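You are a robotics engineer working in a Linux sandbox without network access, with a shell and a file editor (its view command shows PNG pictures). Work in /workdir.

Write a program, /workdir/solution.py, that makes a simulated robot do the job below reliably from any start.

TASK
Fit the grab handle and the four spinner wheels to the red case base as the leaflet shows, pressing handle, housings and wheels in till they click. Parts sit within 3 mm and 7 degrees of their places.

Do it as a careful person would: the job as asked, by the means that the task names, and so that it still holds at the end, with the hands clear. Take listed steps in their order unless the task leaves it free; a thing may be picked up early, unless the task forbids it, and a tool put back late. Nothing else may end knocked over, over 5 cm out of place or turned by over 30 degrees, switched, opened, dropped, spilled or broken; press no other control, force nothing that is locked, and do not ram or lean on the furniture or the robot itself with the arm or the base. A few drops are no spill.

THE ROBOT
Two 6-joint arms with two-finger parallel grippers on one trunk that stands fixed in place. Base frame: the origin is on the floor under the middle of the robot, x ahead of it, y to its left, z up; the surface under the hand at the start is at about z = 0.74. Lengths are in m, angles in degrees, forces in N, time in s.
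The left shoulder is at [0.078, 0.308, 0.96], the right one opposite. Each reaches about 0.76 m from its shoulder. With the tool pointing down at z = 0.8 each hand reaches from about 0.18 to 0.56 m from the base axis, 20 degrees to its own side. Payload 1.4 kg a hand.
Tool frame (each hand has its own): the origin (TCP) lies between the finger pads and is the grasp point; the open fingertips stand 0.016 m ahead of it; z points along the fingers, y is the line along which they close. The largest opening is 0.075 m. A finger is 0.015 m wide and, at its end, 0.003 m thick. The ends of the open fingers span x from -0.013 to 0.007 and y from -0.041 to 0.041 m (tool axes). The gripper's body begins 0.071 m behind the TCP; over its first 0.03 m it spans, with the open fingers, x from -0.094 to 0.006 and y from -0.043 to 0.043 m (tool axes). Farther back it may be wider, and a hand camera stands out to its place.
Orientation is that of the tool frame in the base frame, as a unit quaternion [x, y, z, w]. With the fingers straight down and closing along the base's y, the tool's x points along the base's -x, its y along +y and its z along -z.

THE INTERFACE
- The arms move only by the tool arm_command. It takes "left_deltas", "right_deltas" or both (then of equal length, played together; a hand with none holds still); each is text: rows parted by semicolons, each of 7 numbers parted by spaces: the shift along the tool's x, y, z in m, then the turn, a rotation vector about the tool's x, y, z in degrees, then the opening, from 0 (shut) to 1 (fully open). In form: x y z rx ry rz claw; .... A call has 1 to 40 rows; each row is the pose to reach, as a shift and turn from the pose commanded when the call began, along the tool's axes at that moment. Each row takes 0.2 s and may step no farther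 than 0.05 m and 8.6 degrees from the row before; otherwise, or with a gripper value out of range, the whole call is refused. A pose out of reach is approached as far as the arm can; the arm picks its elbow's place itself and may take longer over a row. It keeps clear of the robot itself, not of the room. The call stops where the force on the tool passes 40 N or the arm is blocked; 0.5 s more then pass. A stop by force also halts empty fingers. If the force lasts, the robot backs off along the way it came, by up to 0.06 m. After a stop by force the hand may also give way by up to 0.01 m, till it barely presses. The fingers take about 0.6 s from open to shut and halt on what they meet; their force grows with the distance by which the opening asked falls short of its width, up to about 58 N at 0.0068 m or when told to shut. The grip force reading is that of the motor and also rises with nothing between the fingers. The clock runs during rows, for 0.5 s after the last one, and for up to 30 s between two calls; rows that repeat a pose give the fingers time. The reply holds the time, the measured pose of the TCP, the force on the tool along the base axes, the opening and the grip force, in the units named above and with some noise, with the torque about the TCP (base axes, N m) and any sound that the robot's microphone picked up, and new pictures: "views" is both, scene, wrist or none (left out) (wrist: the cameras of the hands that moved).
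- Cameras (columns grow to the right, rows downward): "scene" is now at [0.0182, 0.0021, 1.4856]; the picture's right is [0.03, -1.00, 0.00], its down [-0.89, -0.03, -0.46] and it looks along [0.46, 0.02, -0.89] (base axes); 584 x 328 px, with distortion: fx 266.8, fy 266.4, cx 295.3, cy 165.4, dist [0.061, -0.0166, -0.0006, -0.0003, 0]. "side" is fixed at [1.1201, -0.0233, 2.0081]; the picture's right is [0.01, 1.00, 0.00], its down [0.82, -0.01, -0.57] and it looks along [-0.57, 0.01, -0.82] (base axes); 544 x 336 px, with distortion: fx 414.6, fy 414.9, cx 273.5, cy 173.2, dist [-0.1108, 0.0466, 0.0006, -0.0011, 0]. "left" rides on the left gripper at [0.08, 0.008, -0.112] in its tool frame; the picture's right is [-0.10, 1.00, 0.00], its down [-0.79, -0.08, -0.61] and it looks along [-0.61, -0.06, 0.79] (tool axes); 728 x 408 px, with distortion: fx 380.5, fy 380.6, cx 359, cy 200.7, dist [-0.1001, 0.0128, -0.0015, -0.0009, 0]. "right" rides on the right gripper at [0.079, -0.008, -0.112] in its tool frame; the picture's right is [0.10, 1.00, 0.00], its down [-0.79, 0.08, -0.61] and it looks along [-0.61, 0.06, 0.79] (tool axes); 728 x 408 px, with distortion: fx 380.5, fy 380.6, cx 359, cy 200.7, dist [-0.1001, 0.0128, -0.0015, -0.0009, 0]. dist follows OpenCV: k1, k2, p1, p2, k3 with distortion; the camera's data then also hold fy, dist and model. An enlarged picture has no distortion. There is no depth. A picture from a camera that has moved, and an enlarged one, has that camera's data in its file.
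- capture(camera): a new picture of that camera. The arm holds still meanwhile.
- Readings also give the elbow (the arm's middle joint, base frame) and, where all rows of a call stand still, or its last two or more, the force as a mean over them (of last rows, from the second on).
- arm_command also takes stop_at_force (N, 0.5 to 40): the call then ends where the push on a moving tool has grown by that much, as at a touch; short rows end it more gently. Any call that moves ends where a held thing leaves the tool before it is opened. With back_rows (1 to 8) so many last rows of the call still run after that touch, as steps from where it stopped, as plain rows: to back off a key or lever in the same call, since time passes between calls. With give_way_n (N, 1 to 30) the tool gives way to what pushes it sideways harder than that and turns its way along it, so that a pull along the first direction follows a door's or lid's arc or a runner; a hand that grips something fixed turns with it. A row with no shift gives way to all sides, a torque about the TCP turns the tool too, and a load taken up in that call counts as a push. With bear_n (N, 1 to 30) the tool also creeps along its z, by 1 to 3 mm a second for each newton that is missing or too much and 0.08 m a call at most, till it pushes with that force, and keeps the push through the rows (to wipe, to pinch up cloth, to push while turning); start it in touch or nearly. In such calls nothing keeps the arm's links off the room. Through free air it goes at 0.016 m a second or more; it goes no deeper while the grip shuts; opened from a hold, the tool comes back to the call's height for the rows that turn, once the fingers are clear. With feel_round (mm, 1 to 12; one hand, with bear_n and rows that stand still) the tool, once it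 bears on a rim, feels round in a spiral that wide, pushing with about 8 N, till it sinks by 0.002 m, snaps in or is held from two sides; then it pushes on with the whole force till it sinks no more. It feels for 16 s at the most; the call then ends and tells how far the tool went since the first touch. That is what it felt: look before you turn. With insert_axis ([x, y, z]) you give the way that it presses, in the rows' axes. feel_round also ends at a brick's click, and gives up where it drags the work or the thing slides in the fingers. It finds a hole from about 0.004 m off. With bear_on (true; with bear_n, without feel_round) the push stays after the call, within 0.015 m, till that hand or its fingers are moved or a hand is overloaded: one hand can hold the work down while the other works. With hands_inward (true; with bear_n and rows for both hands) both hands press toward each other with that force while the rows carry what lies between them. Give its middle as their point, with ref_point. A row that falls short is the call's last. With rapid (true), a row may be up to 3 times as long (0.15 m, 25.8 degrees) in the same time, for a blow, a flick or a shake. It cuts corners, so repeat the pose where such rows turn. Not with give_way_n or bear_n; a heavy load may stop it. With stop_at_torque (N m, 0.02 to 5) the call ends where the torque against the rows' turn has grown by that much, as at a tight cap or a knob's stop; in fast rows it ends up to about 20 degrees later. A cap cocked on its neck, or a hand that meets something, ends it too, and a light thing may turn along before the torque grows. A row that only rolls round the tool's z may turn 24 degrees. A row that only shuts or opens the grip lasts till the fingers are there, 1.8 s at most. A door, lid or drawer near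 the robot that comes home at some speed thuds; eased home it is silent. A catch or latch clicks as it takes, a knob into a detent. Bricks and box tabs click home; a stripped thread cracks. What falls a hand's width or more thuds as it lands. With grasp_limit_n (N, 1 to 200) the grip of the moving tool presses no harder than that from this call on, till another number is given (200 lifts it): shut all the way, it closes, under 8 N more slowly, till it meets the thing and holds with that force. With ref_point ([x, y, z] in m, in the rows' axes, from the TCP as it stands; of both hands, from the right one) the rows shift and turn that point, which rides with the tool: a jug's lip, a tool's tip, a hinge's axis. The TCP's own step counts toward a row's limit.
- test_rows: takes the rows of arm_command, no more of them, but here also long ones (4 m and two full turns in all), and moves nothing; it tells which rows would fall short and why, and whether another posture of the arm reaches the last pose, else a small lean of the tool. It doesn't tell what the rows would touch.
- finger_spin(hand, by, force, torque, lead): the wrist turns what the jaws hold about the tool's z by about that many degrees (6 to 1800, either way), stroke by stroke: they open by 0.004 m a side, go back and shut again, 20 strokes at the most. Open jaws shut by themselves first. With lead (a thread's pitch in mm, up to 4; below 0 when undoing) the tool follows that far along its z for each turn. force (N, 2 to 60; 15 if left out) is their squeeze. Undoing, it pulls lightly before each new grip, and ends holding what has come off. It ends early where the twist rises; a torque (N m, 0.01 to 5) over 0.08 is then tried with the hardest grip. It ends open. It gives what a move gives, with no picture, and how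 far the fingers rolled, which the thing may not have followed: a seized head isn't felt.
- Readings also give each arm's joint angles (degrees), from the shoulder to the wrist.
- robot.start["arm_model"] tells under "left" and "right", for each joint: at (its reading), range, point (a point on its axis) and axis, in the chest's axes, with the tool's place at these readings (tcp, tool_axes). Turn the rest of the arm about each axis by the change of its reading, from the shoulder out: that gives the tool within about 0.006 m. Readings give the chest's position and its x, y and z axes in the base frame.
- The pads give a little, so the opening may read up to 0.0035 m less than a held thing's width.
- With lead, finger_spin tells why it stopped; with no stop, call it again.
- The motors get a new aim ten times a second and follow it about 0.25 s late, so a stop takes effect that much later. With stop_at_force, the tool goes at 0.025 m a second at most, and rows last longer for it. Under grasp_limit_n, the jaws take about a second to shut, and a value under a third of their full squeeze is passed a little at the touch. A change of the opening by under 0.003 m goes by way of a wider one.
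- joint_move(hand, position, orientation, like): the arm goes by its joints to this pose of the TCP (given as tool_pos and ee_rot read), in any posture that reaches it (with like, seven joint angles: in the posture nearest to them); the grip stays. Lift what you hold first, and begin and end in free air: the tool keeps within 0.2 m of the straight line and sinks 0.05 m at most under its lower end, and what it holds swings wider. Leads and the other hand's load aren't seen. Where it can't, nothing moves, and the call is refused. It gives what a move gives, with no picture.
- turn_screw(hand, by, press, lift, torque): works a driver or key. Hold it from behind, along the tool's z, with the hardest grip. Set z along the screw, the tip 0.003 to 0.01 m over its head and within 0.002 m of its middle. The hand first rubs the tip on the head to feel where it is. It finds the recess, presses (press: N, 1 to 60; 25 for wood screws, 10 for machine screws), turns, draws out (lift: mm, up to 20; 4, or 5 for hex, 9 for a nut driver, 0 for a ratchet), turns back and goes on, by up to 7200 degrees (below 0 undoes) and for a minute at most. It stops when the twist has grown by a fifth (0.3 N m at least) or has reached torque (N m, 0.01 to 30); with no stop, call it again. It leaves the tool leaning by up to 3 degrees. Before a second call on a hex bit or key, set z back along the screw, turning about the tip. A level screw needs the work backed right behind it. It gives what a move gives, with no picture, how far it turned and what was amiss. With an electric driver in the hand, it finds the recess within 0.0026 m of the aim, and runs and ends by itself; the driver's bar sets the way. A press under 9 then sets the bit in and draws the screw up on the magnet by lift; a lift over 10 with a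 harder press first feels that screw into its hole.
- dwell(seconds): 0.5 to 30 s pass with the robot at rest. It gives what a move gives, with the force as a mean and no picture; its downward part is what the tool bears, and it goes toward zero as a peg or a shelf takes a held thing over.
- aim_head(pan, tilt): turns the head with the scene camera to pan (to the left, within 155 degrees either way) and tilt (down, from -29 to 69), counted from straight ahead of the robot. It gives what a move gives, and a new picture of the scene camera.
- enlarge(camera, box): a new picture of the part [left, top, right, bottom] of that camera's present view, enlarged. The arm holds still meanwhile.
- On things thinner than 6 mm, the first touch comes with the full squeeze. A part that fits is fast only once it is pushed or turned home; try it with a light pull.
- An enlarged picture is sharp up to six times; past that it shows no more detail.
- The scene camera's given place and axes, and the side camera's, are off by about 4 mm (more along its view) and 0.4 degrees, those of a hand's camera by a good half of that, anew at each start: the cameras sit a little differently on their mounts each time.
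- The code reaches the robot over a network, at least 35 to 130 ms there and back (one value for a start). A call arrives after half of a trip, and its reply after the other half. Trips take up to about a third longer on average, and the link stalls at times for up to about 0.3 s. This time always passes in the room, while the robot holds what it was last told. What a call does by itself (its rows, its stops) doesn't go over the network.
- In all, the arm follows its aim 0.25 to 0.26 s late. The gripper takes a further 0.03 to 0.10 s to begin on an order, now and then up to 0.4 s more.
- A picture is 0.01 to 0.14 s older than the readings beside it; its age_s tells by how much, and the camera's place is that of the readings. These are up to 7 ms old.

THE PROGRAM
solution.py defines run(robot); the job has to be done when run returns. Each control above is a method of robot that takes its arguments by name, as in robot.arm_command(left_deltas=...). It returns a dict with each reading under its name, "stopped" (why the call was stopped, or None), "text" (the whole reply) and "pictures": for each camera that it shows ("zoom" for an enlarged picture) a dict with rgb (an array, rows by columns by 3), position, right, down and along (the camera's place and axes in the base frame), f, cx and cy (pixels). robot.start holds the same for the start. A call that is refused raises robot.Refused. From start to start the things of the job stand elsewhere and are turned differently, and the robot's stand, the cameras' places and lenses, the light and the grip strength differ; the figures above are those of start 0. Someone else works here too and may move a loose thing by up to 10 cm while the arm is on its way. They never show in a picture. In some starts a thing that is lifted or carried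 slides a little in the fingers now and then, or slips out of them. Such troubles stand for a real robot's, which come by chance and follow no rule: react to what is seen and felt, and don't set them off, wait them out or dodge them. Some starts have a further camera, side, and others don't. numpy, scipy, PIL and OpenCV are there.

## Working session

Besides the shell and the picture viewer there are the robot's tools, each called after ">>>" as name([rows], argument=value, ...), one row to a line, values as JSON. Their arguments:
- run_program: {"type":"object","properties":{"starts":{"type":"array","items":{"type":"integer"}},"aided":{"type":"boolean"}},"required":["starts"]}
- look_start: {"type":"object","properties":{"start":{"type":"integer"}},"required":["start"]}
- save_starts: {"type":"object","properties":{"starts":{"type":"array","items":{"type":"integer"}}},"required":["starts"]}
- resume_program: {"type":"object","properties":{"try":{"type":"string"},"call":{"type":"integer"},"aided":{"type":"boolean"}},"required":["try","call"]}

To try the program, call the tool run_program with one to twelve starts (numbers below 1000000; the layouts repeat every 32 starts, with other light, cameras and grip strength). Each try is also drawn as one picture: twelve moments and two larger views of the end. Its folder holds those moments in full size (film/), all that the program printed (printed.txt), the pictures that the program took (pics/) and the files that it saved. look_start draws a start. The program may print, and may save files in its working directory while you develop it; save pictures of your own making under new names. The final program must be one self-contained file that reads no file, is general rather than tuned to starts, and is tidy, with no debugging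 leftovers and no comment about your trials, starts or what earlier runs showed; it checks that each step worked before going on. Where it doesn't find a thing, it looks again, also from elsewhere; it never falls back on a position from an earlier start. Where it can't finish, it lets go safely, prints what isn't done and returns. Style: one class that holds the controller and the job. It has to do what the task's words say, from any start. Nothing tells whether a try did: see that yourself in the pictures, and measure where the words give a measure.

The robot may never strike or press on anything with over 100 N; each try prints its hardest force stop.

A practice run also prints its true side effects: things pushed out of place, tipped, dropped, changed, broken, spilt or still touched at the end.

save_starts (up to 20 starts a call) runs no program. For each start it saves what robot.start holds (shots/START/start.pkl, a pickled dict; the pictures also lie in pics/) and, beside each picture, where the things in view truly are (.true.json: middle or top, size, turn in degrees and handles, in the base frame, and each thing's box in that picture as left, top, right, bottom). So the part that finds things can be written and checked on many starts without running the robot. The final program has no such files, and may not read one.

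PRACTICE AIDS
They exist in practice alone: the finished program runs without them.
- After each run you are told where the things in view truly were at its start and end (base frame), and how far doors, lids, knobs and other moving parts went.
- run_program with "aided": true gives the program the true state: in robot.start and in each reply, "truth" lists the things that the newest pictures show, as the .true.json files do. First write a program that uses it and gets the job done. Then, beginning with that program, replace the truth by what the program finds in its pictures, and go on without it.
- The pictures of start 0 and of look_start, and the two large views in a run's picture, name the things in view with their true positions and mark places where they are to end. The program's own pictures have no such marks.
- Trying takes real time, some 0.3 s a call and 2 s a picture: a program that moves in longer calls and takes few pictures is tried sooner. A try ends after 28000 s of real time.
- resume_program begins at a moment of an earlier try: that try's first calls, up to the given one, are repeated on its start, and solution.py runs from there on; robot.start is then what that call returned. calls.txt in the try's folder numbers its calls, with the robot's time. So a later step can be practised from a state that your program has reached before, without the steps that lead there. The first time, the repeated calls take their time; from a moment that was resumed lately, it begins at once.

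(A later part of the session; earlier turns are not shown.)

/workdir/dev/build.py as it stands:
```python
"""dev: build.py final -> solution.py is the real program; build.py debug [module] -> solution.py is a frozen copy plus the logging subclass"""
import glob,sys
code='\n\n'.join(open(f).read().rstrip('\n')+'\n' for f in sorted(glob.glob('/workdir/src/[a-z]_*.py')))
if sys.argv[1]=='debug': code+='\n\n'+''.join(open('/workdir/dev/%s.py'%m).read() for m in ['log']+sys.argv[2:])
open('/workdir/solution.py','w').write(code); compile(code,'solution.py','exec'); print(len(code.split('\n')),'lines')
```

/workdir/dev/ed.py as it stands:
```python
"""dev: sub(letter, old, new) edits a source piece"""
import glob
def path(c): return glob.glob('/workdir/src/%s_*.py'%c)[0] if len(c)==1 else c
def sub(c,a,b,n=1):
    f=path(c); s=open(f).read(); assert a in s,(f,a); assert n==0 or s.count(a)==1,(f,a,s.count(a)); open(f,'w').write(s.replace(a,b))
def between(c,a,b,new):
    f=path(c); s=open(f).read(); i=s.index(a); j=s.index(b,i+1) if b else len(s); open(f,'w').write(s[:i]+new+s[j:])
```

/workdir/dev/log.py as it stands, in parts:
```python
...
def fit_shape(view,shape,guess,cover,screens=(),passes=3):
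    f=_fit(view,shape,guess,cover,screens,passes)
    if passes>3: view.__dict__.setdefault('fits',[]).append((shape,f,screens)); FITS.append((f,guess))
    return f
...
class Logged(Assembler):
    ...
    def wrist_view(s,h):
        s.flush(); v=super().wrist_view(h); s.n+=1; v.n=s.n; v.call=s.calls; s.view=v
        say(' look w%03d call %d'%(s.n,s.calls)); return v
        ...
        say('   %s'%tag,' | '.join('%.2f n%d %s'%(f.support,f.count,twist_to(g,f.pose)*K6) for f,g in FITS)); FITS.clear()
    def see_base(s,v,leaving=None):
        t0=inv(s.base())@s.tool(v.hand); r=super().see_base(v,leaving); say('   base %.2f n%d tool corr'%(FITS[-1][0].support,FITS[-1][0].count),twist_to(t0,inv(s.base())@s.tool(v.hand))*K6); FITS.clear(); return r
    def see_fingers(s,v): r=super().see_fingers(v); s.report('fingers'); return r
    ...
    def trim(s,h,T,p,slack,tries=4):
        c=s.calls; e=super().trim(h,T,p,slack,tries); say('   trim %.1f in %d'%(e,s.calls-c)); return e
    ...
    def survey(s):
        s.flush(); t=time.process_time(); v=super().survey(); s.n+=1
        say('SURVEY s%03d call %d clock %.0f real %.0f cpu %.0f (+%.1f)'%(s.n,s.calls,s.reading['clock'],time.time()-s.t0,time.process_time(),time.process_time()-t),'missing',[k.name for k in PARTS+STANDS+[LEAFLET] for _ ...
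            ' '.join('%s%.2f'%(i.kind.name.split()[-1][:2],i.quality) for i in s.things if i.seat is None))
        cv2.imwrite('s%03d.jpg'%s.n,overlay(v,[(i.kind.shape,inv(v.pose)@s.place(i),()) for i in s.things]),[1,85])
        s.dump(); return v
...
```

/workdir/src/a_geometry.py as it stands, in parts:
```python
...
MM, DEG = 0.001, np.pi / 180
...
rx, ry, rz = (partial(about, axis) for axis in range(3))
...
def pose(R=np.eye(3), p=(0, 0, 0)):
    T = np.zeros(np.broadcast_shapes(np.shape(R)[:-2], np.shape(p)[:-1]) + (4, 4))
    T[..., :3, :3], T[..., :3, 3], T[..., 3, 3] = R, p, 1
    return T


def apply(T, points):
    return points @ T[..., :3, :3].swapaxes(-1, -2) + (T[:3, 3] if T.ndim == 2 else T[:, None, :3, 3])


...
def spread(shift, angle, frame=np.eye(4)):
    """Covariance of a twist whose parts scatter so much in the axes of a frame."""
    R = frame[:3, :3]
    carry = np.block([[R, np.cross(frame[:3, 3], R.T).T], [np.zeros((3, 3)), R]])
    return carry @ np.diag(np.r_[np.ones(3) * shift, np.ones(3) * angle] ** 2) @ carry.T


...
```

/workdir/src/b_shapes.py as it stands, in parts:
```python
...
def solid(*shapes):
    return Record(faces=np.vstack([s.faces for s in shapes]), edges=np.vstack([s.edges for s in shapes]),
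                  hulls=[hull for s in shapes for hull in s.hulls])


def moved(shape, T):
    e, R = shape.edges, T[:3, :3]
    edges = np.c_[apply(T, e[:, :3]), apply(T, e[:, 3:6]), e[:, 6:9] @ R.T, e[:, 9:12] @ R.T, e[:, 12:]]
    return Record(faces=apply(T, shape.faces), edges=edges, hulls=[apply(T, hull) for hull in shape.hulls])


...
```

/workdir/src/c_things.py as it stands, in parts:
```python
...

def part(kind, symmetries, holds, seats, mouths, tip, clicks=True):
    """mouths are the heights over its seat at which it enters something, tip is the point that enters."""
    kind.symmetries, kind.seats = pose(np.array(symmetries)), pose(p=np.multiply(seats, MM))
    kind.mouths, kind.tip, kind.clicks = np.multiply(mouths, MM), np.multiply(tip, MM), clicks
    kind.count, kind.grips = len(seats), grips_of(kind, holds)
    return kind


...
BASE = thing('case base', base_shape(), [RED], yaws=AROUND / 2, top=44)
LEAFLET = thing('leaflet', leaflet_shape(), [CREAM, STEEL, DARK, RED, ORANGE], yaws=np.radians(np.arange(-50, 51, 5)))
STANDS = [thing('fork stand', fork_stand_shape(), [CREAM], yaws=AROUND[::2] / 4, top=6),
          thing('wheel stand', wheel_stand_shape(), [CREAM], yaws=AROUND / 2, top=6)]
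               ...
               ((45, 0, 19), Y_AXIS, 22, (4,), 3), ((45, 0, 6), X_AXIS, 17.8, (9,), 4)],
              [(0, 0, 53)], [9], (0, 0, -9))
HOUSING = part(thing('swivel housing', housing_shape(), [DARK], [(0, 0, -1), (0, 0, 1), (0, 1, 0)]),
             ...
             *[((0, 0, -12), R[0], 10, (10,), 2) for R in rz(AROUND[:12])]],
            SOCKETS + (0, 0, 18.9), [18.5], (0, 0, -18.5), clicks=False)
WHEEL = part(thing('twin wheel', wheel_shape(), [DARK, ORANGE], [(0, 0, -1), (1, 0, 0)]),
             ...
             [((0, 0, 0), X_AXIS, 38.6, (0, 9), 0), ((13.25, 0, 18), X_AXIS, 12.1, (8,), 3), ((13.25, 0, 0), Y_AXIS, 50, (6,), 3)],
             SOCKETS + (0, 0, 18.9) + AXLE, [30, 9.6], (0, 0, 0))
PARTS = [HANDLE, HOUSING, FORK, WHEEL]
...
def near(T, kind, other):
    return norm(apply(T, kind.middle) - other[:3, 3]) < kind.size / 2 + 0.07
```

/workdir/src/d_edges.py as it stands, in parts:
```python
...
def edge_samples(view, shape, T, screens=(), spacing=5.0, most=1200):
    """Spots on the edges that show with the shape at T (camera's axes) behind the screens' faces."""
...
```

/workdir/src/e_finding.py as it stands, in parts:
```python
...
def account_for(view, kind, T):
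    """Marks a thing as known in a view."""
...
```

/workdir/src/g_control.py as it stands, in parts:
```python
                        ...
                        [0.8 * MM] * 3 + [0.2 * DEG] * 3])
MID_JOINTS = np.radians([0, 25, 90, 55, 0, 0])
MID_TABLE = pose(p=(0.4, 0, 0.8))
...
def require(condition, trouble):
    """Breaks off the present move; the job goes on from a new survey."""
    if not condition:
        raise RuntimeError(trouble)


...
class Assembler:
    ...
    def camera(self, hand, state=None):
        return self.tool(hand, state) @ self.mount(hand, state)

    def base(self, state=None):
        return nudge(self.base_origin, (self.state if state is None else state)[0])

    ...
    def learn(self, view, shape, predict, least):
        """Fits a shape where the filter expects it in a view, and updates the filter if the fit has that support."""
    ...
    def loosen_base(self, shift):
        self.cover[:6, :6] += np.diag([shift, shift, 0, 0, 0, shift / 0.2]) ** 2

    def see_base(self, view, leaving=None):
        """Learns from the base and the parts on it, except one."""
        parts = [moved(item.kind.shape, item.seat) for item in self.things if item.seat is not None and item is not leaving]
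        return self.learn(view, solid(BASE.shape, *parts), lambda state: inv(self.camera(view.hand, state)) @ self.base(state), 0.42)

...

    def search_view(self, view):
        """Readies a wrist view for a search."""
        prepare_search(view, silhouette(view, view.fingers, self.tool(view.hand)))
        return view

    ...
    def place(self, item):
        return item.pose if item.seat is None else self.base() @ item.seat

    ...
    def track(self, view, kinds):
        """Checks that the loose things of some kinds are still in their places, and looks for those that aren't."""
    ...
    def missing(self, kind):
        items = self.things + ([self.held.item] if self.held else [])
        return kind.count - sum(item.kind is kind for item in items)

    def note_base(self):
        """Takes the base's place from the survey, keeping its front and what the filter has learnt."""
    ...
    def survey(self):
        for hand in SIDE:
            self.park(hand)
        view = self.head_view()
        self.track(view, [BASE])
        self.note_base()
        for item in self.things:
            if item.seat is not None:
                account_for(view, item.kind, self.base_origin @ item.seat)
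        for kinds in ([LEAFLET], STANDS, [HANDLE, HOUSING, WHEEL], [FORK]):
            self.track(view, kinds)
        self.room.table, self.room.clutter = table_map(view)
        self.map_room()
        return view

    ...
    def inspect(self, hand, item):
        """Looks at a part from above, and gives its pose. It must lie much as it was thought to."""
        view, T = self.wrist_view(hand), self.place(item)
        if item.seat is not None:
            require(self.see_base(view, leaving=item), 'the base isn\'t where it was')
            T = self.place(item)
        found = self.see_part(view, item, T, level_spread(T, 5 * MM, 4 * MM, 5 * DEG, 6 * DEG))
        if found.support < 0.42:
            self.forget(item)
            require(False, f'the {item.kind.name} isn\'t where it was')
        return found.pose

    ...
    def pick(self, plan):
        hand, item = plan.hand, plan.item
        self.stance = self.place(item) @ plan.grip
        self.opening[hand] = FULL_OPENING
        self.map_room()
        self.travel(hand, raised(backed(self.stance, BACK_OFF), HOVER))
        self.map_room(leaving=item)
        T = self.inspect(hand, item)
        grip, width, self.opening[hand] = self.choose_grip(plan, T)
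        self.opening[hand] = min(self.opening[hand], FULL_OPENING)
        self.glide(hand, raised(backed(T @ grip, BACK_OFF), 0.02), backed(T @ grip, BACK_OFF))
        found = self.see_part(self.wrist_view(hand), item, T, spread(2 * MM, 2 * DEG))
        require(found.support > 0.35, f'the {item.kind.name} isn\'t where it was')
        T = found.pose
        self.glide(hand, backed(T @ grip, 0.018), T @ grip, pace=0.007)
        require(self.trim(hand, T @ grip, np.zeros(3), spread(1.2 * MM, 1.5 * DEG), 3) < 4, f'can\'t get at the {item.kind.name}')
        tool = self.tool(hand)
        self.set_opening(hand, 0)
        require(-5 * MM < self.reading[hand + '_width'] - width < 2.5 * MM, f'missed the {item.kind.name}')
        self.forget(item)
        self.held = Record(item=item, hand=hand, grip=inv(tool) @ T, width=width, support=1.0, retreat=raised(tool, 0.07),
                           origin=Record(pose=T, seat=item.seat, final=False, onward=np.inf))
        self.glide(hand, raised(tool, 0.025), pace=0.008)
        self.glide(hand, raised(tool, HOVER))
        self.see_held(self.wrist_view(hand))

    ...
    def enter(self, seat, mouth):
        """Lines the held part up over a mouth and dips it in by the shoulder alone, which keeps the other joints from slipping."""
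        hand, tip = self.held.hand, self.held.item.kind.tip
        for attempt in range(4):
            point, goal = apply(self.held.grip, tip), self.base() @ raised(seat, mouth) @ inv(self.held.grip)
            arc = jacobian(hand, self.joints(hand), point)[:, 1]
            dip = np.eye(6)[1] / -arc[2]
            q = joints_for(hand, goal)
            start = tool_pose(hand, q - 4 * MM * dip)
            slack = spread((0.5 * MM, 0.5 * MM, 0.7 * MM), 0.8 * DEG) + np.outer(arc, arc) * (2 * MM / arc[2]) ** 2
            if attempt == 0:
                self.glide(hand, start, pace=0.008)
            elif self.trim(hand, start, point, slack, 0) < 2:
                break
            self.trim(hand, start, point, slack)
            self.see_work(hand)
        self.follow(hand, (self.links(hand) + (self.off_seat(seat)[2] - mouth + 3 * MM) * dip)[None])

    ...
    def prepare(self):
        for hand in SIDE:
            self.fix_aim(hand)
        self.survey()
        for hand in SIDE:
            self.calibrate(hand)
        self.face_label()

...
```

View /tmp/o.png

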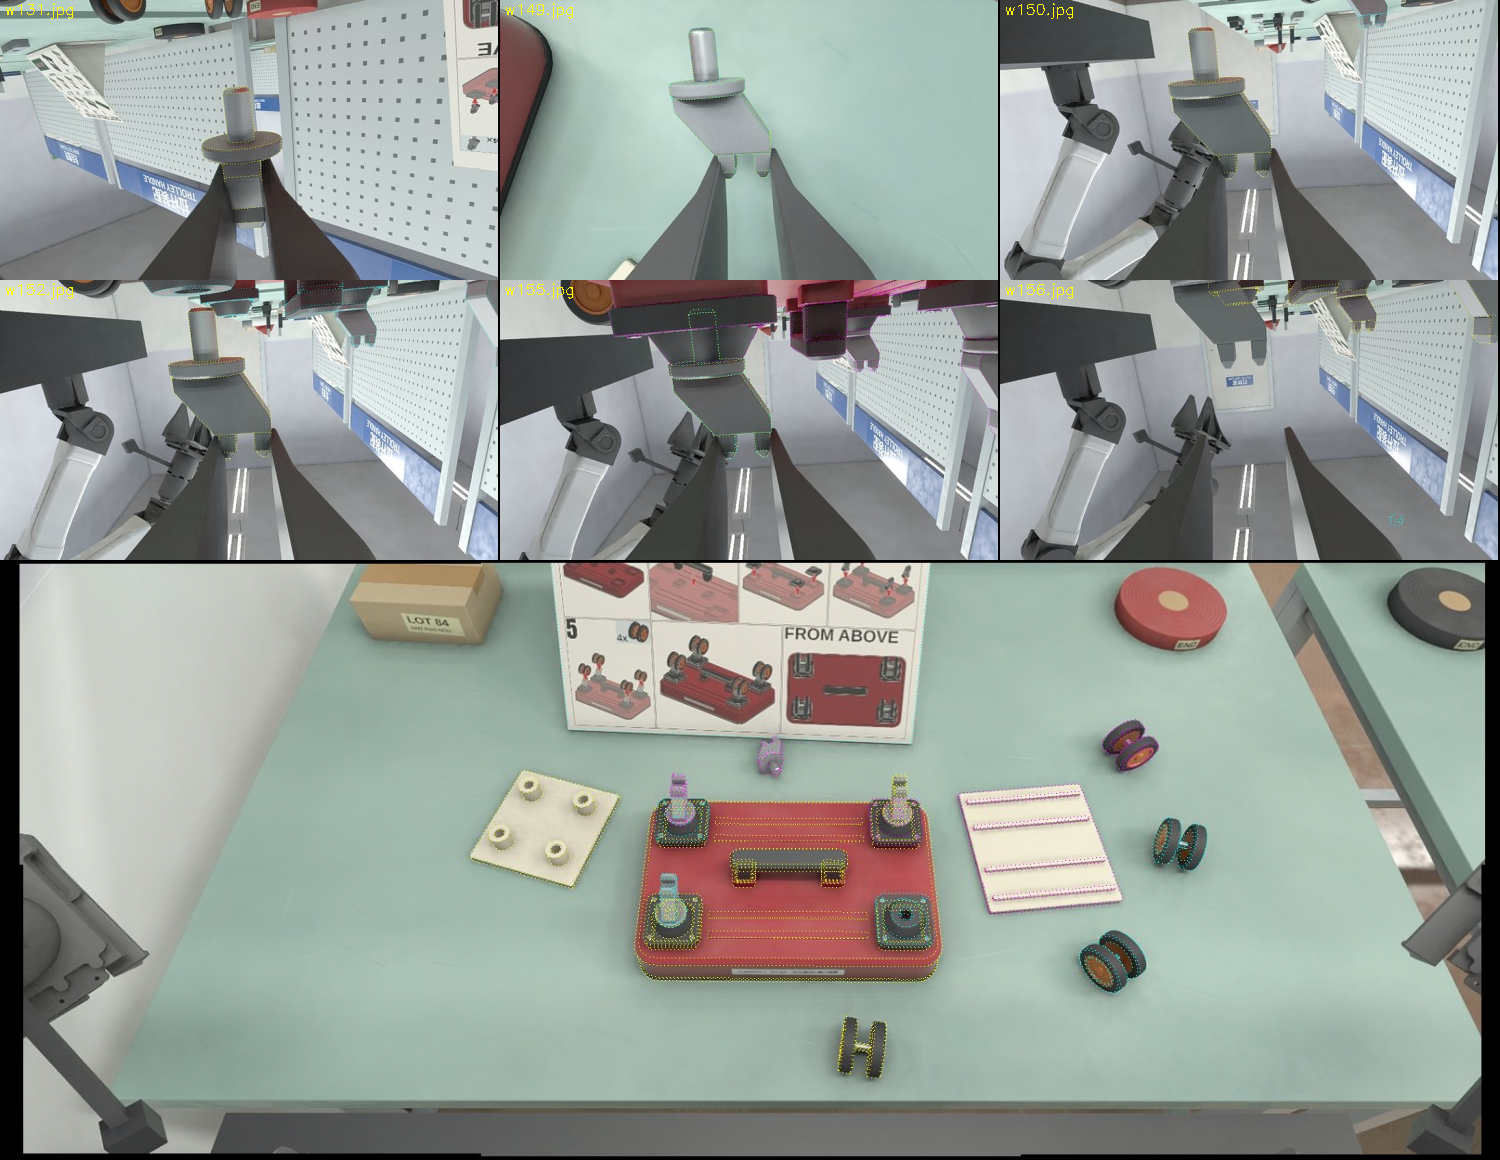

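```bash
cd /workdir; PYTHONPATH=dev python3 - <<'E'
from ed import *
between('g','    def see_base(self, view, leaving=None):','    def search_view(','''    def work(self):
        """The shape of the base with the parts on it."""
        return solid(BASE.shape, *[moved(item.kind.shape, item.seat) for item in self.things if item.seat is not None])

    def see_base(self, view):
        return self.learn(view, self.work(), lambda state: inv(self.camera(view.hand, state)) @ self.base(state), 0.42)

    def see_held(self, view):
        """Measures how the held part sits in the fingers, between which it may have slid or swung."""
        shape, mount = self.held.item.kind.shape, self.mount(view.hand)
        screens = [*view.screens, apply(inv(view.pose) @ self.base(), self.work().faces)]

        def fit(grip, shift, swing, passes):
            cover = spread((shift, 0.6 * shift, shift), (1.5 * DEG, swing, 1.5 * DEG), inv(grip) @ PADS)
            return fit_shape(view, shape, inv(mount) @ grip, cover, screens, passes)
        found = fit(self.held.grip, 1.2 * MM, 2 * DEG, 4)
        if found.support < 0.85 * self.held.support:
            swings = PADS @ pose(ry(np.radians(np.arange(-105, 106, 15)))) @ inv(PADS) @ self.held.grip
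            best = max((fit(grip, 4 * MM, 8 * DEG, 3) for grip in swings), key=lambda other: other.support)
            best = fit(mount @ best.pose, 1.2 * MM, 2 * DEG, 4)
            found = best if best.support > 1.12 * found.support else found
        require(found.support > 0.3, f'can\\'t see the {self.held.item.kind.name} in the hand')
        self.held.grip, self.held.support = mount @ found.pose, found.support
        view.screens = [*view.screens, apply(found.pose, shape.faces)]

    def see_work(self, hand):
        """One look at the held part and the base together. From some sides the base is out of the picture."""
        view = self.wrist_view(hand)
        self.see_held(view)
        self.loosen_base(0.2 * MM)
        if len(edge_samples(view, self.work(), inv(view.pose) @ self.base(), view.screens).edge) > 90:
            self.find_base(view)

    def find_base(self, view):
        if not self.see_base(view):
            self.loosen_base(5 * MM)
            require(self.see_base(view), 'the base isn\\'t where it was')

    def see_part(self, view, item, T, cover):
        """The pose of a part that should be near T, and the support for it."""
        others = [apply(inv(view.pose) @ self.place(other), other.kind.shape.faces) for other in self.things
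                  if other is not item and other.kind is not LEAFLET and near(self.place(other), other.kind, T)]
        found = fit_shape(view, item.kind.shape, inv(view.pose) @ T, cover, [*view.screens, *others], passes=4)
        return Record(pose=view.pose @ found.pose, support=found.support)

''')
sub('g',"require(self.see_base(view, leaving=item), 'the base isn\\'t where it was')","self.find_base(view)",0)
sub('g','support=1.0, retreat','support=0.55, retreat')
sub('g',"MID_JOINTS = np","PADS = pose(p=(0, 0, 0.01))\nMID_JOINTS = np")
sub('g','''        self.track(view, [BASE])
        self.note_base()
        for item in self.things:
            if item.seat is not None:
                account_for(view, item.kind, self.base_origin @ item.seat)
''','''        bare, fitted = view.screens, [item for item in self.things if item.seat is not None]
        for item in fitted:
            account_for(view, item.kind, self.base_origin @ item.seat)
            view.screens = [*view.screens, apply(inv(view.pose) @ self.base_origin @ item.seat, item.kind.shape.faces)]
        self.track(view, [BASE])
        self.note_base()
        view.screens = [*bare, view.screens[-1]]
''')
sub('g',"slack = spread((0.5 * MM, 0.5 * MM, 0.7 * MM), 0.8 * DEG) +","slack = spread(0.35 * self.held.item.kind.catch, 1.2 * DEG) +")
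sub('g',"start, point, slack, 0) < 2:","start, point, slack, 0) < 1.7:")
sub('g',"self.trim(hand, start, point, slack)\n","self.trim(hand, start, point, slack, 3)\n")
sub('c','def part(kind, symmetries, holds, seats, mouths, tip, clicks=True):\n    """mouths are the heights over its seat at which it enters something, tip is the point that enters."""',
 'def part(kind, symmetries, holds, seats, mouths, tip, catch, clicks=True):\n    """mouths are the heights over its seat at which it enters something, tip is the point that enters, and catch is\n    by how much that may miss for the chamfers to lead it in.\n    """')
sub('c',"np.multiply(tip, MM), clicks","np.multiply(tip, MM), catch * MM, clicks"); sub('c',"kind.mouths, kind.tip, kind.clicks =","kind.mouths, kind.tip, kind.catch, kind.clicks =")
sub('c',"[9], (0, 0, -9))","[9], (0, 0, -9), 1.9)",0); sub('c',"(0, 0, -18.5), clicks","(0, 0, -18.5), 3, clicks"); sub('c',"[30, 9.6], (0, 0, 0))","[30, 9.6], (0, 0, 0), 2.7)")
sub('dev/log.py',"def see_base(s,v,leaving=None):","def see_base(s,v):"); sub('dev/log.py',"see_base(v,leaving)","see_base(v)")
E
cat > dev/only_prepare.py <<'E'
def run(robot):
    s=Logged(robot); s.prepare(); s.survey(); print(open('log.txt').read().count('SURVEY'), [l for l in open('log.txt') if 'LABEL' in l][0].strip(), 'missing',[k.name for k in PARTS+STANDS+[LEAFLET] for _ in range(s.missing(k))])
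E
python3 dev/build.py debug only_prepare
```

```text
1706 lines
```

>>> run_program(starts=[3,4,6,7,9,11,12,13,14,15])

```text
start 3: the program ran to its end; ended at 48 s after 33 calls; force stops 0; side effects: none; picture: runs/012_start3/film.png
truly, at the start (base frame, m): red case base middle [0.398, -0.012, 0.767], turned 87.0 degrees; wheel fork middle [0.222, 0.149, 0.753], turned -56.0 degrees; wheel fork middle [0.565, 0.299, 0.754], turned 7.0 degrees; wheel fork middle [0.434, 0.344, 0.754], turned 132.0 degrees; wheel fork middle [0.282, 0.429, 0.754], turned 4.0 degrees; swivel housing middle [0.232, 0.08, 0.754], turned 82.0 degrees; twin wheel middle [0.317, -0.231, 0.765], turned -101.0 degrees; swivel housing middle [0.242, 0.287, 0.754], turned 49.0 degrees; twin wheel middle [0.603, -0.328, 0.765], turned 62.0 degrees; swivel housing middle [0.599, 0.352, 0.754], turned 126.0 degrees; twin wheel middle [0.203, -0.047, 0.765], turned -103.0 degrees; swivel housing middle [0.335, 0.302, 0.754], turned 78.0 degrees; twin wheel middle [0.417, -0.449, 0.765], turned 12.0 degrees; grab handle middle [0.253, -0.334, 0.758], turned 164.0 degrees; wheel stand middle [0.425, -0.3, 0.745], turned -90.0 degrees; fork stand middle [0.45, 0.255, 0.752], turned -90.0 degrees
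truly, at the end (base frame, m): red case base middle [0.398, -0.012, 0.767], turned 87.0 degrees; wheel fork middle [0.222, 0.149, 0.753], turned -56.0 degrees; wheel fork middle [0.565, 0.299, 0.754], turned 7.0 degrees; wheel fork middle [0.434, 0.344, 0.754], turned 132.0 degrees; wheel fork middle [0.282, 0.429, 0.754], turned 4.0 degrees; swivel housing middle [0.232, 0.08, 0.754], turned 82.0 degrees; twin wheel middle [0.317, -0.231, 0.765], turned -101.0 degrees; swivel housing middle [0.242, 0.287, 0.754], turned 49.0 degrees; twin wheel middle [0.603, -0.328, 0.765], turned 62.0 degrees; swivel housing middle [0.599, 0.352, 0.754], turned 126.0 degrees; twin wheel middle [0.203, -0.047, 0.765], turned -103.0 degrees; swivel housing middle [0.335, 0.302, 0.754], turned 78.0 degrees; twin wheel middle [0.417, -0.449, 0.765], turned 12.0 degrees; grab handle middle [0.253, -0.334, 0.758], turned 164.0 degrees; wheel stand middle [0.425, -0.3, 0.745], turned -90.0 degrees; fork stand middle [0.45, 0.255, 0.752], turned -90.0 degrees
2 LABEL -0.53 yaw 87 missing []

start 4: the program ran to its end; ended at 46 s after 33 calls; force stops 0; side effects: none; picture: runs/012_start4/film.png
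truly, at the start (base frame, m): red case base middle [0.46, 0.012, 0.767], turned -88.0 degrees; wheel fork middle [0.602, 0.375, 0.756], turned 146.0 degrees; wheel fork middle [0.489, 0.266, 0.754], turned 32.0 degrees; wheel fork middle [0.477, 0.496, 0.754], turned 66.0 degrees; wheel fork middle [0.631, 0.125, 0.754], turned -107.0 degrees; swivel housing middle [0.427, 0.315, 0.754], turned 179.0 degrees; twin wheel middle [0.439, -0.345, 0.765], turned 46.0 degrees; swivel housing middle [0.313, 0.428, 0.754], turned -174.0 degrees; twin wheel middle [0.518, -0.44, 0.765], turned 62.0 degrees; swivel housing middle [0.341, 0.255, 0.754], turned 123.0 degrees; twin wheel middle [0.374, -0.232, 0.765], turned 153.0 degrees; swivel housing middle [0.435, 0.418, 0.754], turned -122.0 degrees; twin wheel middle [0.605, -0.038, 0.765], turned -105.0 degrees; grab handle middle [0.306, -0.122, 0.758], turned -81.0 degrees; wheel stand middle [0.525, -0.25, 0.745], turned -90.0 degrees; fork stand middle [0.567, 0.31, 0.752], turned -92.0 degrees
truly, at the end (base frame, m): red case base middle [0.46, 0.012, 0.767], turned -88.0 degrees; wheel fork middle [0.602, 0.375, 0.756], turned 146.0 degrees; wheel fork middle [0.489, 0.266, 0.754], turned 32.0 degrees; wheel fork middle [0.477, 0.496, 0.754], turned 66.0 degrees; wheel fork middle [0.631, 0.125, 0.754], turned -107.0 degrees; swivel housing middle [0.427, 0.315, 0.754], turned 179.0 degrees; twin wheel middle [0.439, -0.345, 0.765], turned 46.0 degrees; swivel housing middle [0.313, 0.428, 0.754], turned -174.0 degrees; twin wheel middle [0.518, -0.44, 0.765], turned 62.0 degrees; swivel housing middle [0.341, 0.255, 0.754], turned 123.0 degrees; twin wheel middle [0.374, -0.232, 0.765], turned 153.0 degrees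; swivel housing middle [0.435, 0.418, 0.754], turned -122.0 degrees; twin wheel middle [0.605, -0.038, 0.765], turned -105.0 degrees; grab handle middle [0.306, -0.122, 0.758], turned -81.0 degrees; wheel stand middle [0.525, -0.25, 0.745], turned -90.0 degrees; fork stand middle [0.567, 0.31, 0.752], turned -92.0 degrees
2 LABEL -0.49 yaw 92 missing []

start 6: the program ran to its end; ended at 48 s after 33 calls; force stops 0; side effects: none; picture: runs/012_start6/film.png
truly, at the start (base frame, m): red case base middle [0.521, 0.054, 0.767], turned -91.0 degrees; wheel fork middle [0.544, 0.421, 0.753], turned 136.0 degrees; wheel fork middle [0.665, 0.137, 0.754], turned -14.0 degrees; wheel fork middle [0.394, 0.225, 0.754], turned 173.0 degrees; wheel fork middle [0.614, 0.433, 0.754], turned 77.0 degrees; swivel housing middle [0.363, 0.081, 0.754], turned -121.0 degrees; twin wheel middle [0.644, -0.159, 0.771], turned 0.0 degrees; swivel housing middle [0.369, 0.339, 0.754], turned -98.0 degrees; twin wheel middle [0.593, -0.403, 0.765], turned -9.0 degrees; swivel housing middle [0.454, 0.338, 0.754], turned -59.0 degrees; twin wheel middle [0.659, -0.26, 0.771], turned 13.0 degrees; swivel housing middle [0.407, 0.451, 0.754], turned -172.0 degrees; twin wheel middle [0.38, -0.369, 0.765], turned 14.0 degrees; grab handle middle [0.371, -0.038, 0.758], turned -73.0 degrees; fork stand middle [0.6, 0.305, 0.752], turned -90.0 degrees; wheel stand middle [0.59, -0.208, 0.745], turned -79.0 degrees
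truly, at the end (base frame, m): red case base middle [0.521, 0.054, 0.767], turned -91.0 degrees; wheel fork middle [0.544, 0.421, 0.753], turned 136.0 degrees; wheel fork middle [0.665, 0.137, 0.754], turned -14.0 degrees; wheel fork middle [0.394, 0.225, 0.754], turned 173.0 degrees; wheel fork middle [0.614, 0.433, 0.754], turned 77.0 degrees; swivel housing middle [0.363, 0.081, 0.754], turned -121.0 degrees; twin wheel middle [0.644, -0.159, 0.771], turned 0.0 degrees; swivel housing middle [0.369, 0.339, 0.754], turned -98.0 degrees; twin wheel middle [0.593, -0.403, 0.765], turned -9.0 degrees; swivel housing middle [0.454, 0.338, 0.754], turned -59.0 degrees; twin wheel middle [0.659, -0.26, 0.771], turned 13.0 degrees; swivel housing middle [0.407, 0.451, 0.754], turned -172.0 degrees; twin wheel middle [0.38, -0.369, 0.765], turned 14.0 degrees; grab handle middle [0.371, -0.038, 0.758], turned -73.0 degrees
2 LABEL -0.39 yaw 89 missing []

start 7: the program ran to its end; ended at 49 s after 33 calls; force stops 0; side effects: none; picture: runs/012_start7/film.png
truly, at the start (base frame, m): red case base middle [0.405, 0.03, 0.767], turned -90.0 degrees; wheel fork middle [0.549, 0.125, 0.754], turned 93.0 degrees; wheel fork middle [0.577, 0.217, 0.753], turned -134.0 degrees; wheel fork middle [0.228, 0.134, 0.754], turned 92.0 degrees; wheel fork middle [0.497, 0.335, 0.759], turned -122.0 degrees; swivel housing middle [0.284, 0.262, 0.754], turned -49.0 degrees; twin wheel middle [0.338, -0.266, 0.765], turned 53.0 degrees; swivel housing middle [0.26, 0.35, 0.754], turned -95.0 degrees; twin wheel middle [0.565, -0.013, 0.765], turned 154.0 degrees; swivel housing middle [0.366, 0.415, 0.754], turned -113.0 degrees; twin wheel middle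 [0.455, -0.407, 0.765], turned -23.0 degrees; swivel housing middle [0.379, 0.3, 0.754], turned -151.0 degrees; twin wheel middle [0.29, -0.255, 0.765], turned 150.0 degrees; grab handle middle [0.675, -0.265, 0.758], turned 76.0 degrees; wheel stand middle [0.482, -0.241, 0.745], turned -92.0 degrees; fork stand middle [0.504, 0.318, 0.752], turned -91.0 degrees
truly, at the end (base frame, m): red case base middle [0.405, 0.03, 0.767], turned -90.0 degrees; wheel fork middle [0.549, 0.125, 0.754], turned 93.0 degrees; wheel fork middle [0.577, 0.217, 0.753], turned -134.0 degrees; wheel fork middle [0.228, 0.134, 0.754], turned 92.0 degrees; wheel fork middle [0.497, 0.335, 0.759], turned -122.0 degrees; swivel housing middle [0.284, 0.262, 0.754], turned -49.0 degrees; twin wheel middle [0.338, -0.266, 0.765], turned 53.0 degrees; swivel housing middle [0.26, 0.35, 0.754], turned -95.0 degrees; twin wheel middle [0.565, -0.013, 0.765], turned 154.0 degrees; swivel housing middle [0.366, 0.415, 0.754], turned -113.0 degrees; twin wheel middle [0.455, -0.407, 0.765], turned -23.0 degrees; swivel housing middle [0.379, 0.3, 0.754], turned -151.0 degrees; twin wheel middle [0.29, -0.255, 0.765], turned 150.0 degrees; grab handle middle [0.675, -0.265, 0.758], turned 76.0 degrees; fork stand middle [0.504, 0.318, 0.752], turned -91.0 degrees; wheel stand middle [0.482, -0.241, 0.745], turned -92.0 degrees
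2 LABEL -0.43 yaw 90 missing []

start 9: the program ran to its end; ended at 46 s after 33 calls; force stops 0; side effects: none; picture: runs/012_start9/film.png
truly, at the start (base frame, m): red case base middle [0.441, 0.111, 0.767], turned -37.0 degrees; wheel fork middle [0.646, 0.456, 0.754], turned 77.0 degrees; wheel fork middle [0.614, 0.398, 0.754], turned -36.0 degrees; wheel fork middle [0.424, 0.521, 0.754], turned -110.0 degrees; wheel fork middle [0.477, 0.293, 0.754], turned 143.0 degrees; swivel housing middle [0.401, 0.351, 0.754], turned 143.0 degrees; twin wheel middle [0.687, -0.201, 0.765], turned 19.0 degrees; swivel housing middle [0.312, 0.598, 0.754], turned 82.0 degrees; twin wheel middle [0.726, -0.112, 0.765], turned 170.0 degrees; swivel housing middle [0.365, 0.458, 0.754], turned 109.0 degrees; twin wheel middle [0.398, -0.249, 0.765], turned 44.0 degrees; swivel housing middle [0.483, 0.591, 0.754], turned -144.0 degrees; twin wheel middle [0.489, -0.291, 0.765], turned 11.0 degrees; grab handle middle [0.382, -0.129, 0.758], turned 58.0 degrees; fork stand middle [0.55, 0.405, 0.752], turned -90.0 degrees; wheel stand middle [0.525, -0.15, 0.745], turned -90.0 degrees
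truly, at the end (base frame, m): red case base middle [0.441, 0.111, 0.767], turned -37.0 degrees; wheel fork middle [0.646, 0.456, 0.754], turned 77.0 degrees; wheel fork middle [0.614, 0.398, 0.754], turned -36.0 degrees; wheel fork middle [0.424, 0.521, 0.754], turned -110.0 degrees; wheel fork middle [0.477, 0.293, 0.754], turned 143.0 degrees; swivel housing middle [0.401, 0.351, 0.754], turned 143.0 degrees; twin wheel middle [0.687, -0.201, 0.765], turned 19.0 degrees; swivel housing middle [0.312, 0.598, 0.754], turned 82.0 degrees; twin wheel middle [0.726, -0.112, 0.765], turned 170.0 degrees; swivel housing middle [0.365, 0.458, 0.754], turned 109.0 degrees; twin wheel middle [0.398, -0.249, 0.765], turned 44.0 degrees; swivel housing middle [0.483, 0.591, 0.754], turned -144.0 degrees; twin wheel middle [0.489, -0.291, 0.765], turned 11.0 degrees; grab handle middle [0.382, -0.129, 0.758], turned 58.0 degrees; fork stand middle [0.55, 0.405, 0.752], turned -90.0 degrees
2 LABEL -1.28 yaw 143 missing ['swivel housing']

start 11: the program ran to its end; ended at 55 s after 35 calls; force stops 0; side effects: none; picture: runs/012_start11/film.png
truly, at the start (base frame, m): red case base middle [0.355, 0.13, 0.767], turned -90.0 degrees; wheel fork middle [0.53, 0.283, 0.754], turned -68.0 degrees; wheel fork middle [0.518, 0.164, 0.754], turned -160.0 degrees; wheel fork middle [0.344, 0.533, 0.753], turned 113.0 degrees; wheel fork middle [0.22, 0.232, 0.754], turned -146.0 degrees; swivel housing middle [0.206, 0.082, 0.754], turned 137.0 degrees; twin wheel middle [0.22, -0.107, 0.765], turned 161.0 degrees; swivel housing middle [0.231, 0.463, 0.754], turned 12.0 degrees; twin wheel middle [0.638, -0.077, 0.765], turned -163.0 degrees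; swivel housing middle [0.326, 0.394, 0.754], turned -90.0 degrees; twin wheel middle [0.381, -0.154, 0.771], turned -90.0 degrees; swivel housing middle [0.209, 0.347, 0.754], turned -167.0 degrees; twin wheel middle [0.496, -0.039, 0.765], turned -44.0 degrees; grab handle middle [0.289, -0.105, 0.758], turned -92.0 degrees; fork stand middle [0.45, 0.405, 0.752], turned -90.0 degrees; wheel stand middle [0.425, -0.15, 0.745], turned -90.0 degrees
truly, at the end (base frame, m): red case base middle [0.355, 0.13, 0.767], turned -90.0 degrees; wheel fork middle [0.53, 0.283, 0.754], turned -68.0 degrees; wheel fork middle [0.518, 0.164, 0.754], turned -160.0 degrees; wheel fork middle [0.344, 0.533, 0.753], turned 113.0 degrees; wheel fork middle [0.22, 0.232, 0.754], turned -146.0 degrees; swivel housing middle [0.206, 0.082, 0.754], turned 137.0 degrees; twin wheel middle [0.22, -0.107, 0.765], turned 161.0 degrees; swivel housing middle [0.231, 0.463, 0.754], turned 12.0 degrees; twin wheel middle [0.638, -0.077, 0.765], turned -163.0 degrees; swivel housing middle [0.326, 0.394, 0.754], turned -90.0 degrees; twin wheel middle [0.381, -0.154, 0.771], turned -90.0 degrees; swivel housing middle [0.209, 0.347, 0.754], turned -167.0 degrees; twin wheel middle [0.496, -0.039, 0.765], turned -44.0 degrees; grab handle middle [0.289, -0.105, 0.758], turned -92.0 degrees; fork stand middle [0.45, 0.405, 0.752], turned -90.0 degrees; wheel stand middle [0.425, -0.15, 0.745], turned -90.0 degrees
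2 LABEL -0.16 yaw 90 missing []

start 12: the program ran to its end; ended at 44 s after 33 calls; force stops 0; side effects: none; picture: runs/012_start12/film.png
truly, at the start (base frame, m): red case base middle [0.455, 0.08, 0.767], turned -90.0 degrees; wheel fork middle [0.416, 0.28, 0.754], turned 73.0 degrees; wheel fork middle [0.622, 0.072, 0.754], turned -28.0 degrees; wheel fork middle [0.535, 0.358, 0.759], turned -143.0 degrees; wheel fork middle [0.499, 0.497, 0.754], turned -104.0 degrees; swivel housing middle [0.352, 0.301, 0.754], turned 161.0 degrees; twin wheel middle [0.483, -0.383, 0.765], turned -32.0 degrees; swivel housing middle [0.334, 0.508, 0.754], turned -83.0 degrees; twin wheel middle [0.714, -0.24, 0.765], turned 117.0 degrees; swivel housing middle [0.294, 0.114, 0.754], turned 65.0 degrees; twin wheel middle [0.609, -0.039, 0.765], turned -60.0 degrees; swivel housing middle [0.679, 0.379, 0.754], turned 51.0 degrees; twin wheel middle [0.572, -0.356, 0.765], turned 146.0 degrees; grab handle middle [0.345, -0.239, 0.758], turned -21.0 degrees; wheel stand middle [0.525, -0.2, 0.745], turned -90.0 degrees; fork stand middle [0.542, 0.399, 0.752], turned -94.0 degrees
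truly, at the end (base frame, m): red case base middle [0.455, 0.08, 0.767], turned -90.0 degrees; wheel fork middle [0.416, 0.28, 0.754], turned 73.0 degrees; wheel fork middle [0.622, 0.072, 0.754], turned -28.0 degrees; wheel fork middle [0.535, 0.358, 0.759], turned -143.0 degrees; wheel fork middle [0.499, 0.497, 0.754], turned -104.0 degrees; swivel housing middle [0.352, 0.301, 0.754], turned 161.0 degrees; twin wheel middle [0.483, -0.383, 0.765], turned -32.0 degrees; swivel housing middle [0.334, 0.508, 0.754], turned -83.0 degrees; twin wheel middle [0.714, -0.24, 0.765], turned 117.0 degrees; swivel housing middle [0.294, 0.114, 0.754], turned 65.0 degrees; twin wheel middle [0.609, -0.039, 0.765], turned -60.0 degrees; swivel housing middle [0.679, 0.379, 0.754], turned 51.0 degrees; twin wheel middle [0.572, -0.356, 0.765], turned 146.0 degrees; grab handle middle [0.345, -0.239, 0.758], turned -21.0 degrees; fork stand middle [0.542, 0.399, 0.752], turned -94.0 degrees
2 LABEL -0.40 yaw 90 missing []

start 13: the program ran to its end; ended at 46 s after 33 calls; force stops 0; side effects: none; picture: runs/012_start13/film.png
truly, at the start (base frame, m): red case base middle [0.42, -0.006, 0.767], turned -84.0 degrees; wheel fork middle [0.643, 0.215, 0.753], turned -53.0 degrees; wheel fork middle [0.556, 0.079, 0.754], turned 108.0 degrees; wheel fork middle [0.758, 0.237, 0.754], turned 174.0 degrees; wheel fork middle [0.523, 0.36, 0.753], turned -59.0 degrees; swivel housing middle [0.312, 0.232, 0.754], turned -70.0 degrees; twin wheel middle [0.499, -0.451, 0.765], turned -112.0 degrees; swivel housing middle [0.414, 0.288, 0.754], turned 110.0 degrees; twin wheel middle [0.691, -0.344, 0.765], turned -92.0 degrees; swivel housing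 middle [0.434, 0.207, 0.754], turned -95.0 degrees; twin wheel middle [0.647, -0.434, 0.765], turned 145.0 degrees; swivel housing middle [0.399, 0.385, 0.754], turned -120.0 degrees; twin wheel middle [0.34, -0.351, 0.765], turned -47.0 degrees; grab handle middle [0.335, -0.235, 0.758], turned -40.0 degrees; wheel stand middle [0.525, -0.3, 0.745], turned -90.0 degrees; fork stand middle [0.543, 0.24, 0.752], turned -88.0 degrees
truly, at the end (base frame, m): red case base middle [0.42, -0.006, 0.767], turned -84.0 degrees; wheel fork middle [0.643, 0.215, 0.753], turned -53.0 degrees; wheel fork middle [0.556, 0.079, 0.754], turned 108.0 degrees; wheel fork middle [0.758, 0.237, 0.754], turned 174.0 degrees; wheel fork middle [0.523, 0.36, 0.753], turned -59.0 degrees; swivel housing middle [0.312, 0.232, 0.754], turned -70.0 degrees; twin wheel middle [0.499, -0.451, 0.765], turned -112.0 degrees; swivel housing middle [0.414, 0.288, 0.754], turned 110.0 degrees; twin wheel middle [0.691, -0.344, 0.765], turned -92.0 degrees; swivel housing middle [0.434, 0.207, 0.754], turned -95.0 degrees; twin wheel middle [0.647, -0.434, 0.765], turned 145.0 degrees; swivel housing middle [0.399, 0.385, 0.754], turned -120.0 degrees; twin wheel middle [0.34, -0.351, 0.765], turned -47.0 degrees; grab handle middle [0.335, -0.235, 0.758], turned -40.0 degrees; wheel stand middle [0.525, -0.3, 0.745], turned -90.0 degrees
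2 LABEL -0.55 yaw 96 missing []

start 14: the program ran to its end; ended at 47 s after 33 calls; force stops 0; side effects: none; picture: runs/012_start14/film.png
truly, at the start (base frame, m): red case base middle [0.406, 0.003, 0.767], turned -179.0 degrees; wheel fork middle [0.454, 0.166, 0.754], turned 57.0 degrees; wheel fork middle [0.264, 0.12, 0.754], turned 158.0 degrees; wheel fork middle [0.497, 0.349, 0.753], turned 39.0 degrees; wheel fork middle [0.419, 0.251, 0.753], turned -166.0 degrees; swivel housing middle [0.325, 0.245, 0.754], turned -151.0 degrees; twin wheel middle [0.446, -0.21, 0.765], turned -121.0 degrees; swivel housing middle [0.352, 0.359, 0.754], turned 67.0 degrees; twin wheel middle [0.275, -0.425, 0.765], turned -86.0 degrees; swivel housing middle [0.392, 0.159, 0.754], turned 88.0 degrees; twin wheel middle [0.269, -0.313, 0.765], turned -134.0 degrees; swivel housing middle [0.651, 0.291, 0.754], turned 110.0 degrees; twin wheel middle [0.429, -0.159, 0.765], turned 74.0 degrees; grab handle middle [0.347, -0.262, 0.758], turned -88.0 degrees; fork stand middle [0.5, 0.255, 0.752], turned -90.0 degrees; wheel stand middle [0.482, -0.311, 0.745], turned -85.0 degrees
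truly, at the end (base frame, m): red case base middle [0.406, 0.003, 0.767], turned -179.0 degrees; wheel fork middle [0.454, 0.166, 0.754], turned 57.0 degrees; wheel fork middle [0.264, 0.12, 0.754], turned 158.0 degrees; wheel fork middle [0.497, 0.349, 0.753], turned 39.0 degrees; wheel fork middle [0.419, 0.251, 0.753], turned -166.0 degrees; swivel housing middle [0.325, 0.245, 0.754], turned -151.0 degrees; twin wheel middle [0.446, -0.21, 0.765], turned -121.0 degrees; swivel housing middle [0.352, 0.359, 0.754], turned 67.0 degrees; twin wheel middle [0.275, -0.425, 0.765], turned -86.0 degrees; swivel housing middle [0.392, 0.159, 0.754], turned 88.0 degrees; twin wheel middle [0.269, -0.313, 0.765], turned -134.0 degrees; swivel housing middle [0.651, 0.291, 0.754], turned 110.0 degrees; twin wheel middle [0.429, -0.159, 0.765], turned 74.0 degrees; grab handle middle [0.347, -0.262, 0.758], turned -88.0 degrees; wheel stand middle [0.482, -0.311, 0.745], turned -85.0 degrees; fork stand middle [0.5, 0.255, 0.752], turned -90.0 degrees
2 LABEL -1.17 yaw 1 missing []

start 15: the program ran to its end; ended at 46 s after 33 calls; force stops 0; side effects: none; picture: runs/012_start15/film.png
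truly, at the start (base frame, m): red case base middle [0.359, 0.013, 0.767], turned 8.0 degrees; wheel fork middle [0.581, 0.457, 0.754], turned -22.0 degrees; wheel fork middle [0.406, 0.47, 0.754], turned -85.0 degrees; wheel fork middle [0.188, 0.487, 0.754], turned 21.0 degrees; wheel fork middle [0.347, 0.363, 0.754], turned -105.0 degrees; swivel housing middle [0.21, 0.215, 0.754], turned 89.0 degrees; twin wheel middle [0.236, -0.184, 0.765], turned 173.0 degrees; swivel housing middle [0.26, 0.289, 0.754], turned 170.0 degrees; twin wheel middle [0.225, -0.332, 0.765], turned -135.0 degrees; swivel housing middle [0.351, 0.183, 0.754], turned -8.0 degrees; twin wheel middle [0.296, -0.12, 0.765], turned 21.0 degrees; swivel housing middle [0.627, 0.351, 0.754], turned -53.0 degrees; twin wheel middle [0.605, -0.211, 0.765], turned -107.0 degrees; grab handle middle [0.459, -0.378, 0.758], turned -138.0 degrees; fork stand middle [0.45, 0.305, 0.752], turned -90.0 degrees; wheel stand middle [0.413, -0.216, 0.745], turned -80.0 degrees
truly, at the end (base frame, m): red case base middle [0.359, 0.013, 0.767], turned 8.0 degrees; wheel fork middle [0.581, 0.457, 0.754], turned -22.0 degrees; wheel fork middle [0.406, 0.47, 0.754], turned -85.0 degrees; wheel fork middle [0.188, 0.487, 0.754], turned 21.0 degrees; wheel fork middle [0.347, 0.363, 0.754], turned -105.0 degrees; swivel housing middle [0.21, 0.215, 0.754], turned 89.0 degrees; twin wheel middle [0.236, -0.184, 0.765], turned 173.0 degrees; swivel housing middle [0.26, 0.289, 0.754], turned 170.0 degrees; twin wheel middle [0.225, -0.332, 0.765], turned -135.0 degrees; swivel housing middle [0.351, 0.183, 0.754], turned -8.0 degrees; twin wheel middle [0.296, -0.12, 0.765], turned 21.0 degrees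; swivel housing middle [0.627, 0.351, 0.754], turned -53.0 degrees; twin wheel middle [0.605, -0.211, 0.765], turned -107.0 degrees; grab handle middle [0.459, -0.378, 0.758], turned -138.0 degrees; fork stand middle [0.45, 0.305, 0.752], turned -90.0 degrees; wheel stand middle [0.413, -0.216, 0.745], turned -80.0 degrees
2 LABEL 1.32 yaw 8 missing ['wheel fork']
```

```bash
cd /workdir/runs; python3 -c "
import cv2,numpy as np
ims=[cv2.resize(cv2.imread('012_start%d/s008.jpg'%n),(1100,440)) for n in (3,9,15)]
w=[cv2.resize(cv2.imread(f),(782,440)) for f in ('012_start3/w003.jpg','012_start3/w004.jpg','012_start11/w003.jpg')]
cv2.imwrite('/tmp/o.png',np.hstack([np.vstack(ims),np.vstack(w)]))"; grep -h "base 0" 012_start*/log.txt | awk '{printf "%s ", $2}'; echo; for n in 3 4 6 7 9 11 12 13 14 15; do grep SURVEY 012_start$n/log.txt | tail -1 | cut -d']' -f2; done
```

```text
0.65 0.62 0.60 0.55 0.55 0.53 0.64 0.63 0.64 0.65 0.63 0.60 0.51 0.52 0.48 0.63 0.62 0.62 0.63 0.60 0.58 0.62 0.59 0.59 0.62 0.63 0.57 0.58 0.58 0.56 0.56 0.57 0.59 0.61 0.60 0.58 0.55 0.56 0.57 0.59 0.57 0.54 0.62 0.61 0.61 0.65 0.62 0.63 0.52 0.55 0.56 0.61 0.59 0.59 0.58 0.60 0.62 0.56 0.61 0.62 
 ba0.55 le0.78 st0.69 st0.60 ho0.66 ho0.63 ho0.62 ho0.59 ha0.53 wh0.45 wh0.45 wh0.46 wh0.45 fo0.49 fo0.43 fo0.43 fo0.40
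 ba0.54 le0.77 st0.65 st0.62 ho0.66 ho0.62 ho0.61 ho0.60 wh0.50 ha0.48 wh0.43 wh0.46 wh0.41 fo0.43 fo0.38 fo0.38 fo0.35
 ba0.53 le0.77 st0.64 st0.59 ho0.68 ho0.62 ho0.60 ho0.58 wh0.48 wh0.44 ha0.44 wh0.45 wh0.44 fo0.42 fo0.41 fo0.39 fo0.37
 ba0.53 le0.78 st0.65 st0.63 ho0.66 ho0.64 ho0.61 ho0.60 ha0.56 wh0.48 wh0.47 wh0.44 wh0.38 fo0.47 fo0.43 fo0.41 fo0.39
 ba0.49 le0.76 st0.65 st0.64 ho0.62 ho0.61 ho0.52 ha0.49 wh0.44 wh0.43 wh0.42 wh0.25 fo0.46 fo0.44 fo0.40 fo0.37
 ba0.52 le0.71 st0.69 st0.55 ho0.60 ho0.60 ho0.59 ho0.58 ha0.46 wh0.46 wh0.44 wh0.41 wh0.38 fo0.51 fo0.42 fo0.46 fo0.39
 ba0.53 le0.76 st0.66 st0.65 ho0.66 ho0.64 ho0.58 ho0.54 ha0.51 wh0.49 wh0.48 wh0.46 fo0.41 fo0.43 fo0.41 fo0.41 wh0.25
 ba0.54 le0.78 st0.68 st0.64 ho0.64 ho0.60 ho0.60 ho0.59 ha0.60 wh0.49 wh0.45 wh0.43 wh0.26 fo0.45 fo0.39 fo0.41 fo0.39
 ba0.52 le0.78 st0.63 st0.62 ho0.64 ho0.60 ho0.59 ho0.48 wh0.48 wh0.43 ha0.42 wh0.38 wh0.38 fo0.49 fo0.42 fo0.45 fo0.45
 ba0.51 le0.76 st0.62 st0.62 ho0.62 ho0.58 ho0.57 ha0.56 ho0.54 wh0.47 wh0.44 wh0.44 wh0.42 fo0.44 fo0.40 fo0.39
```

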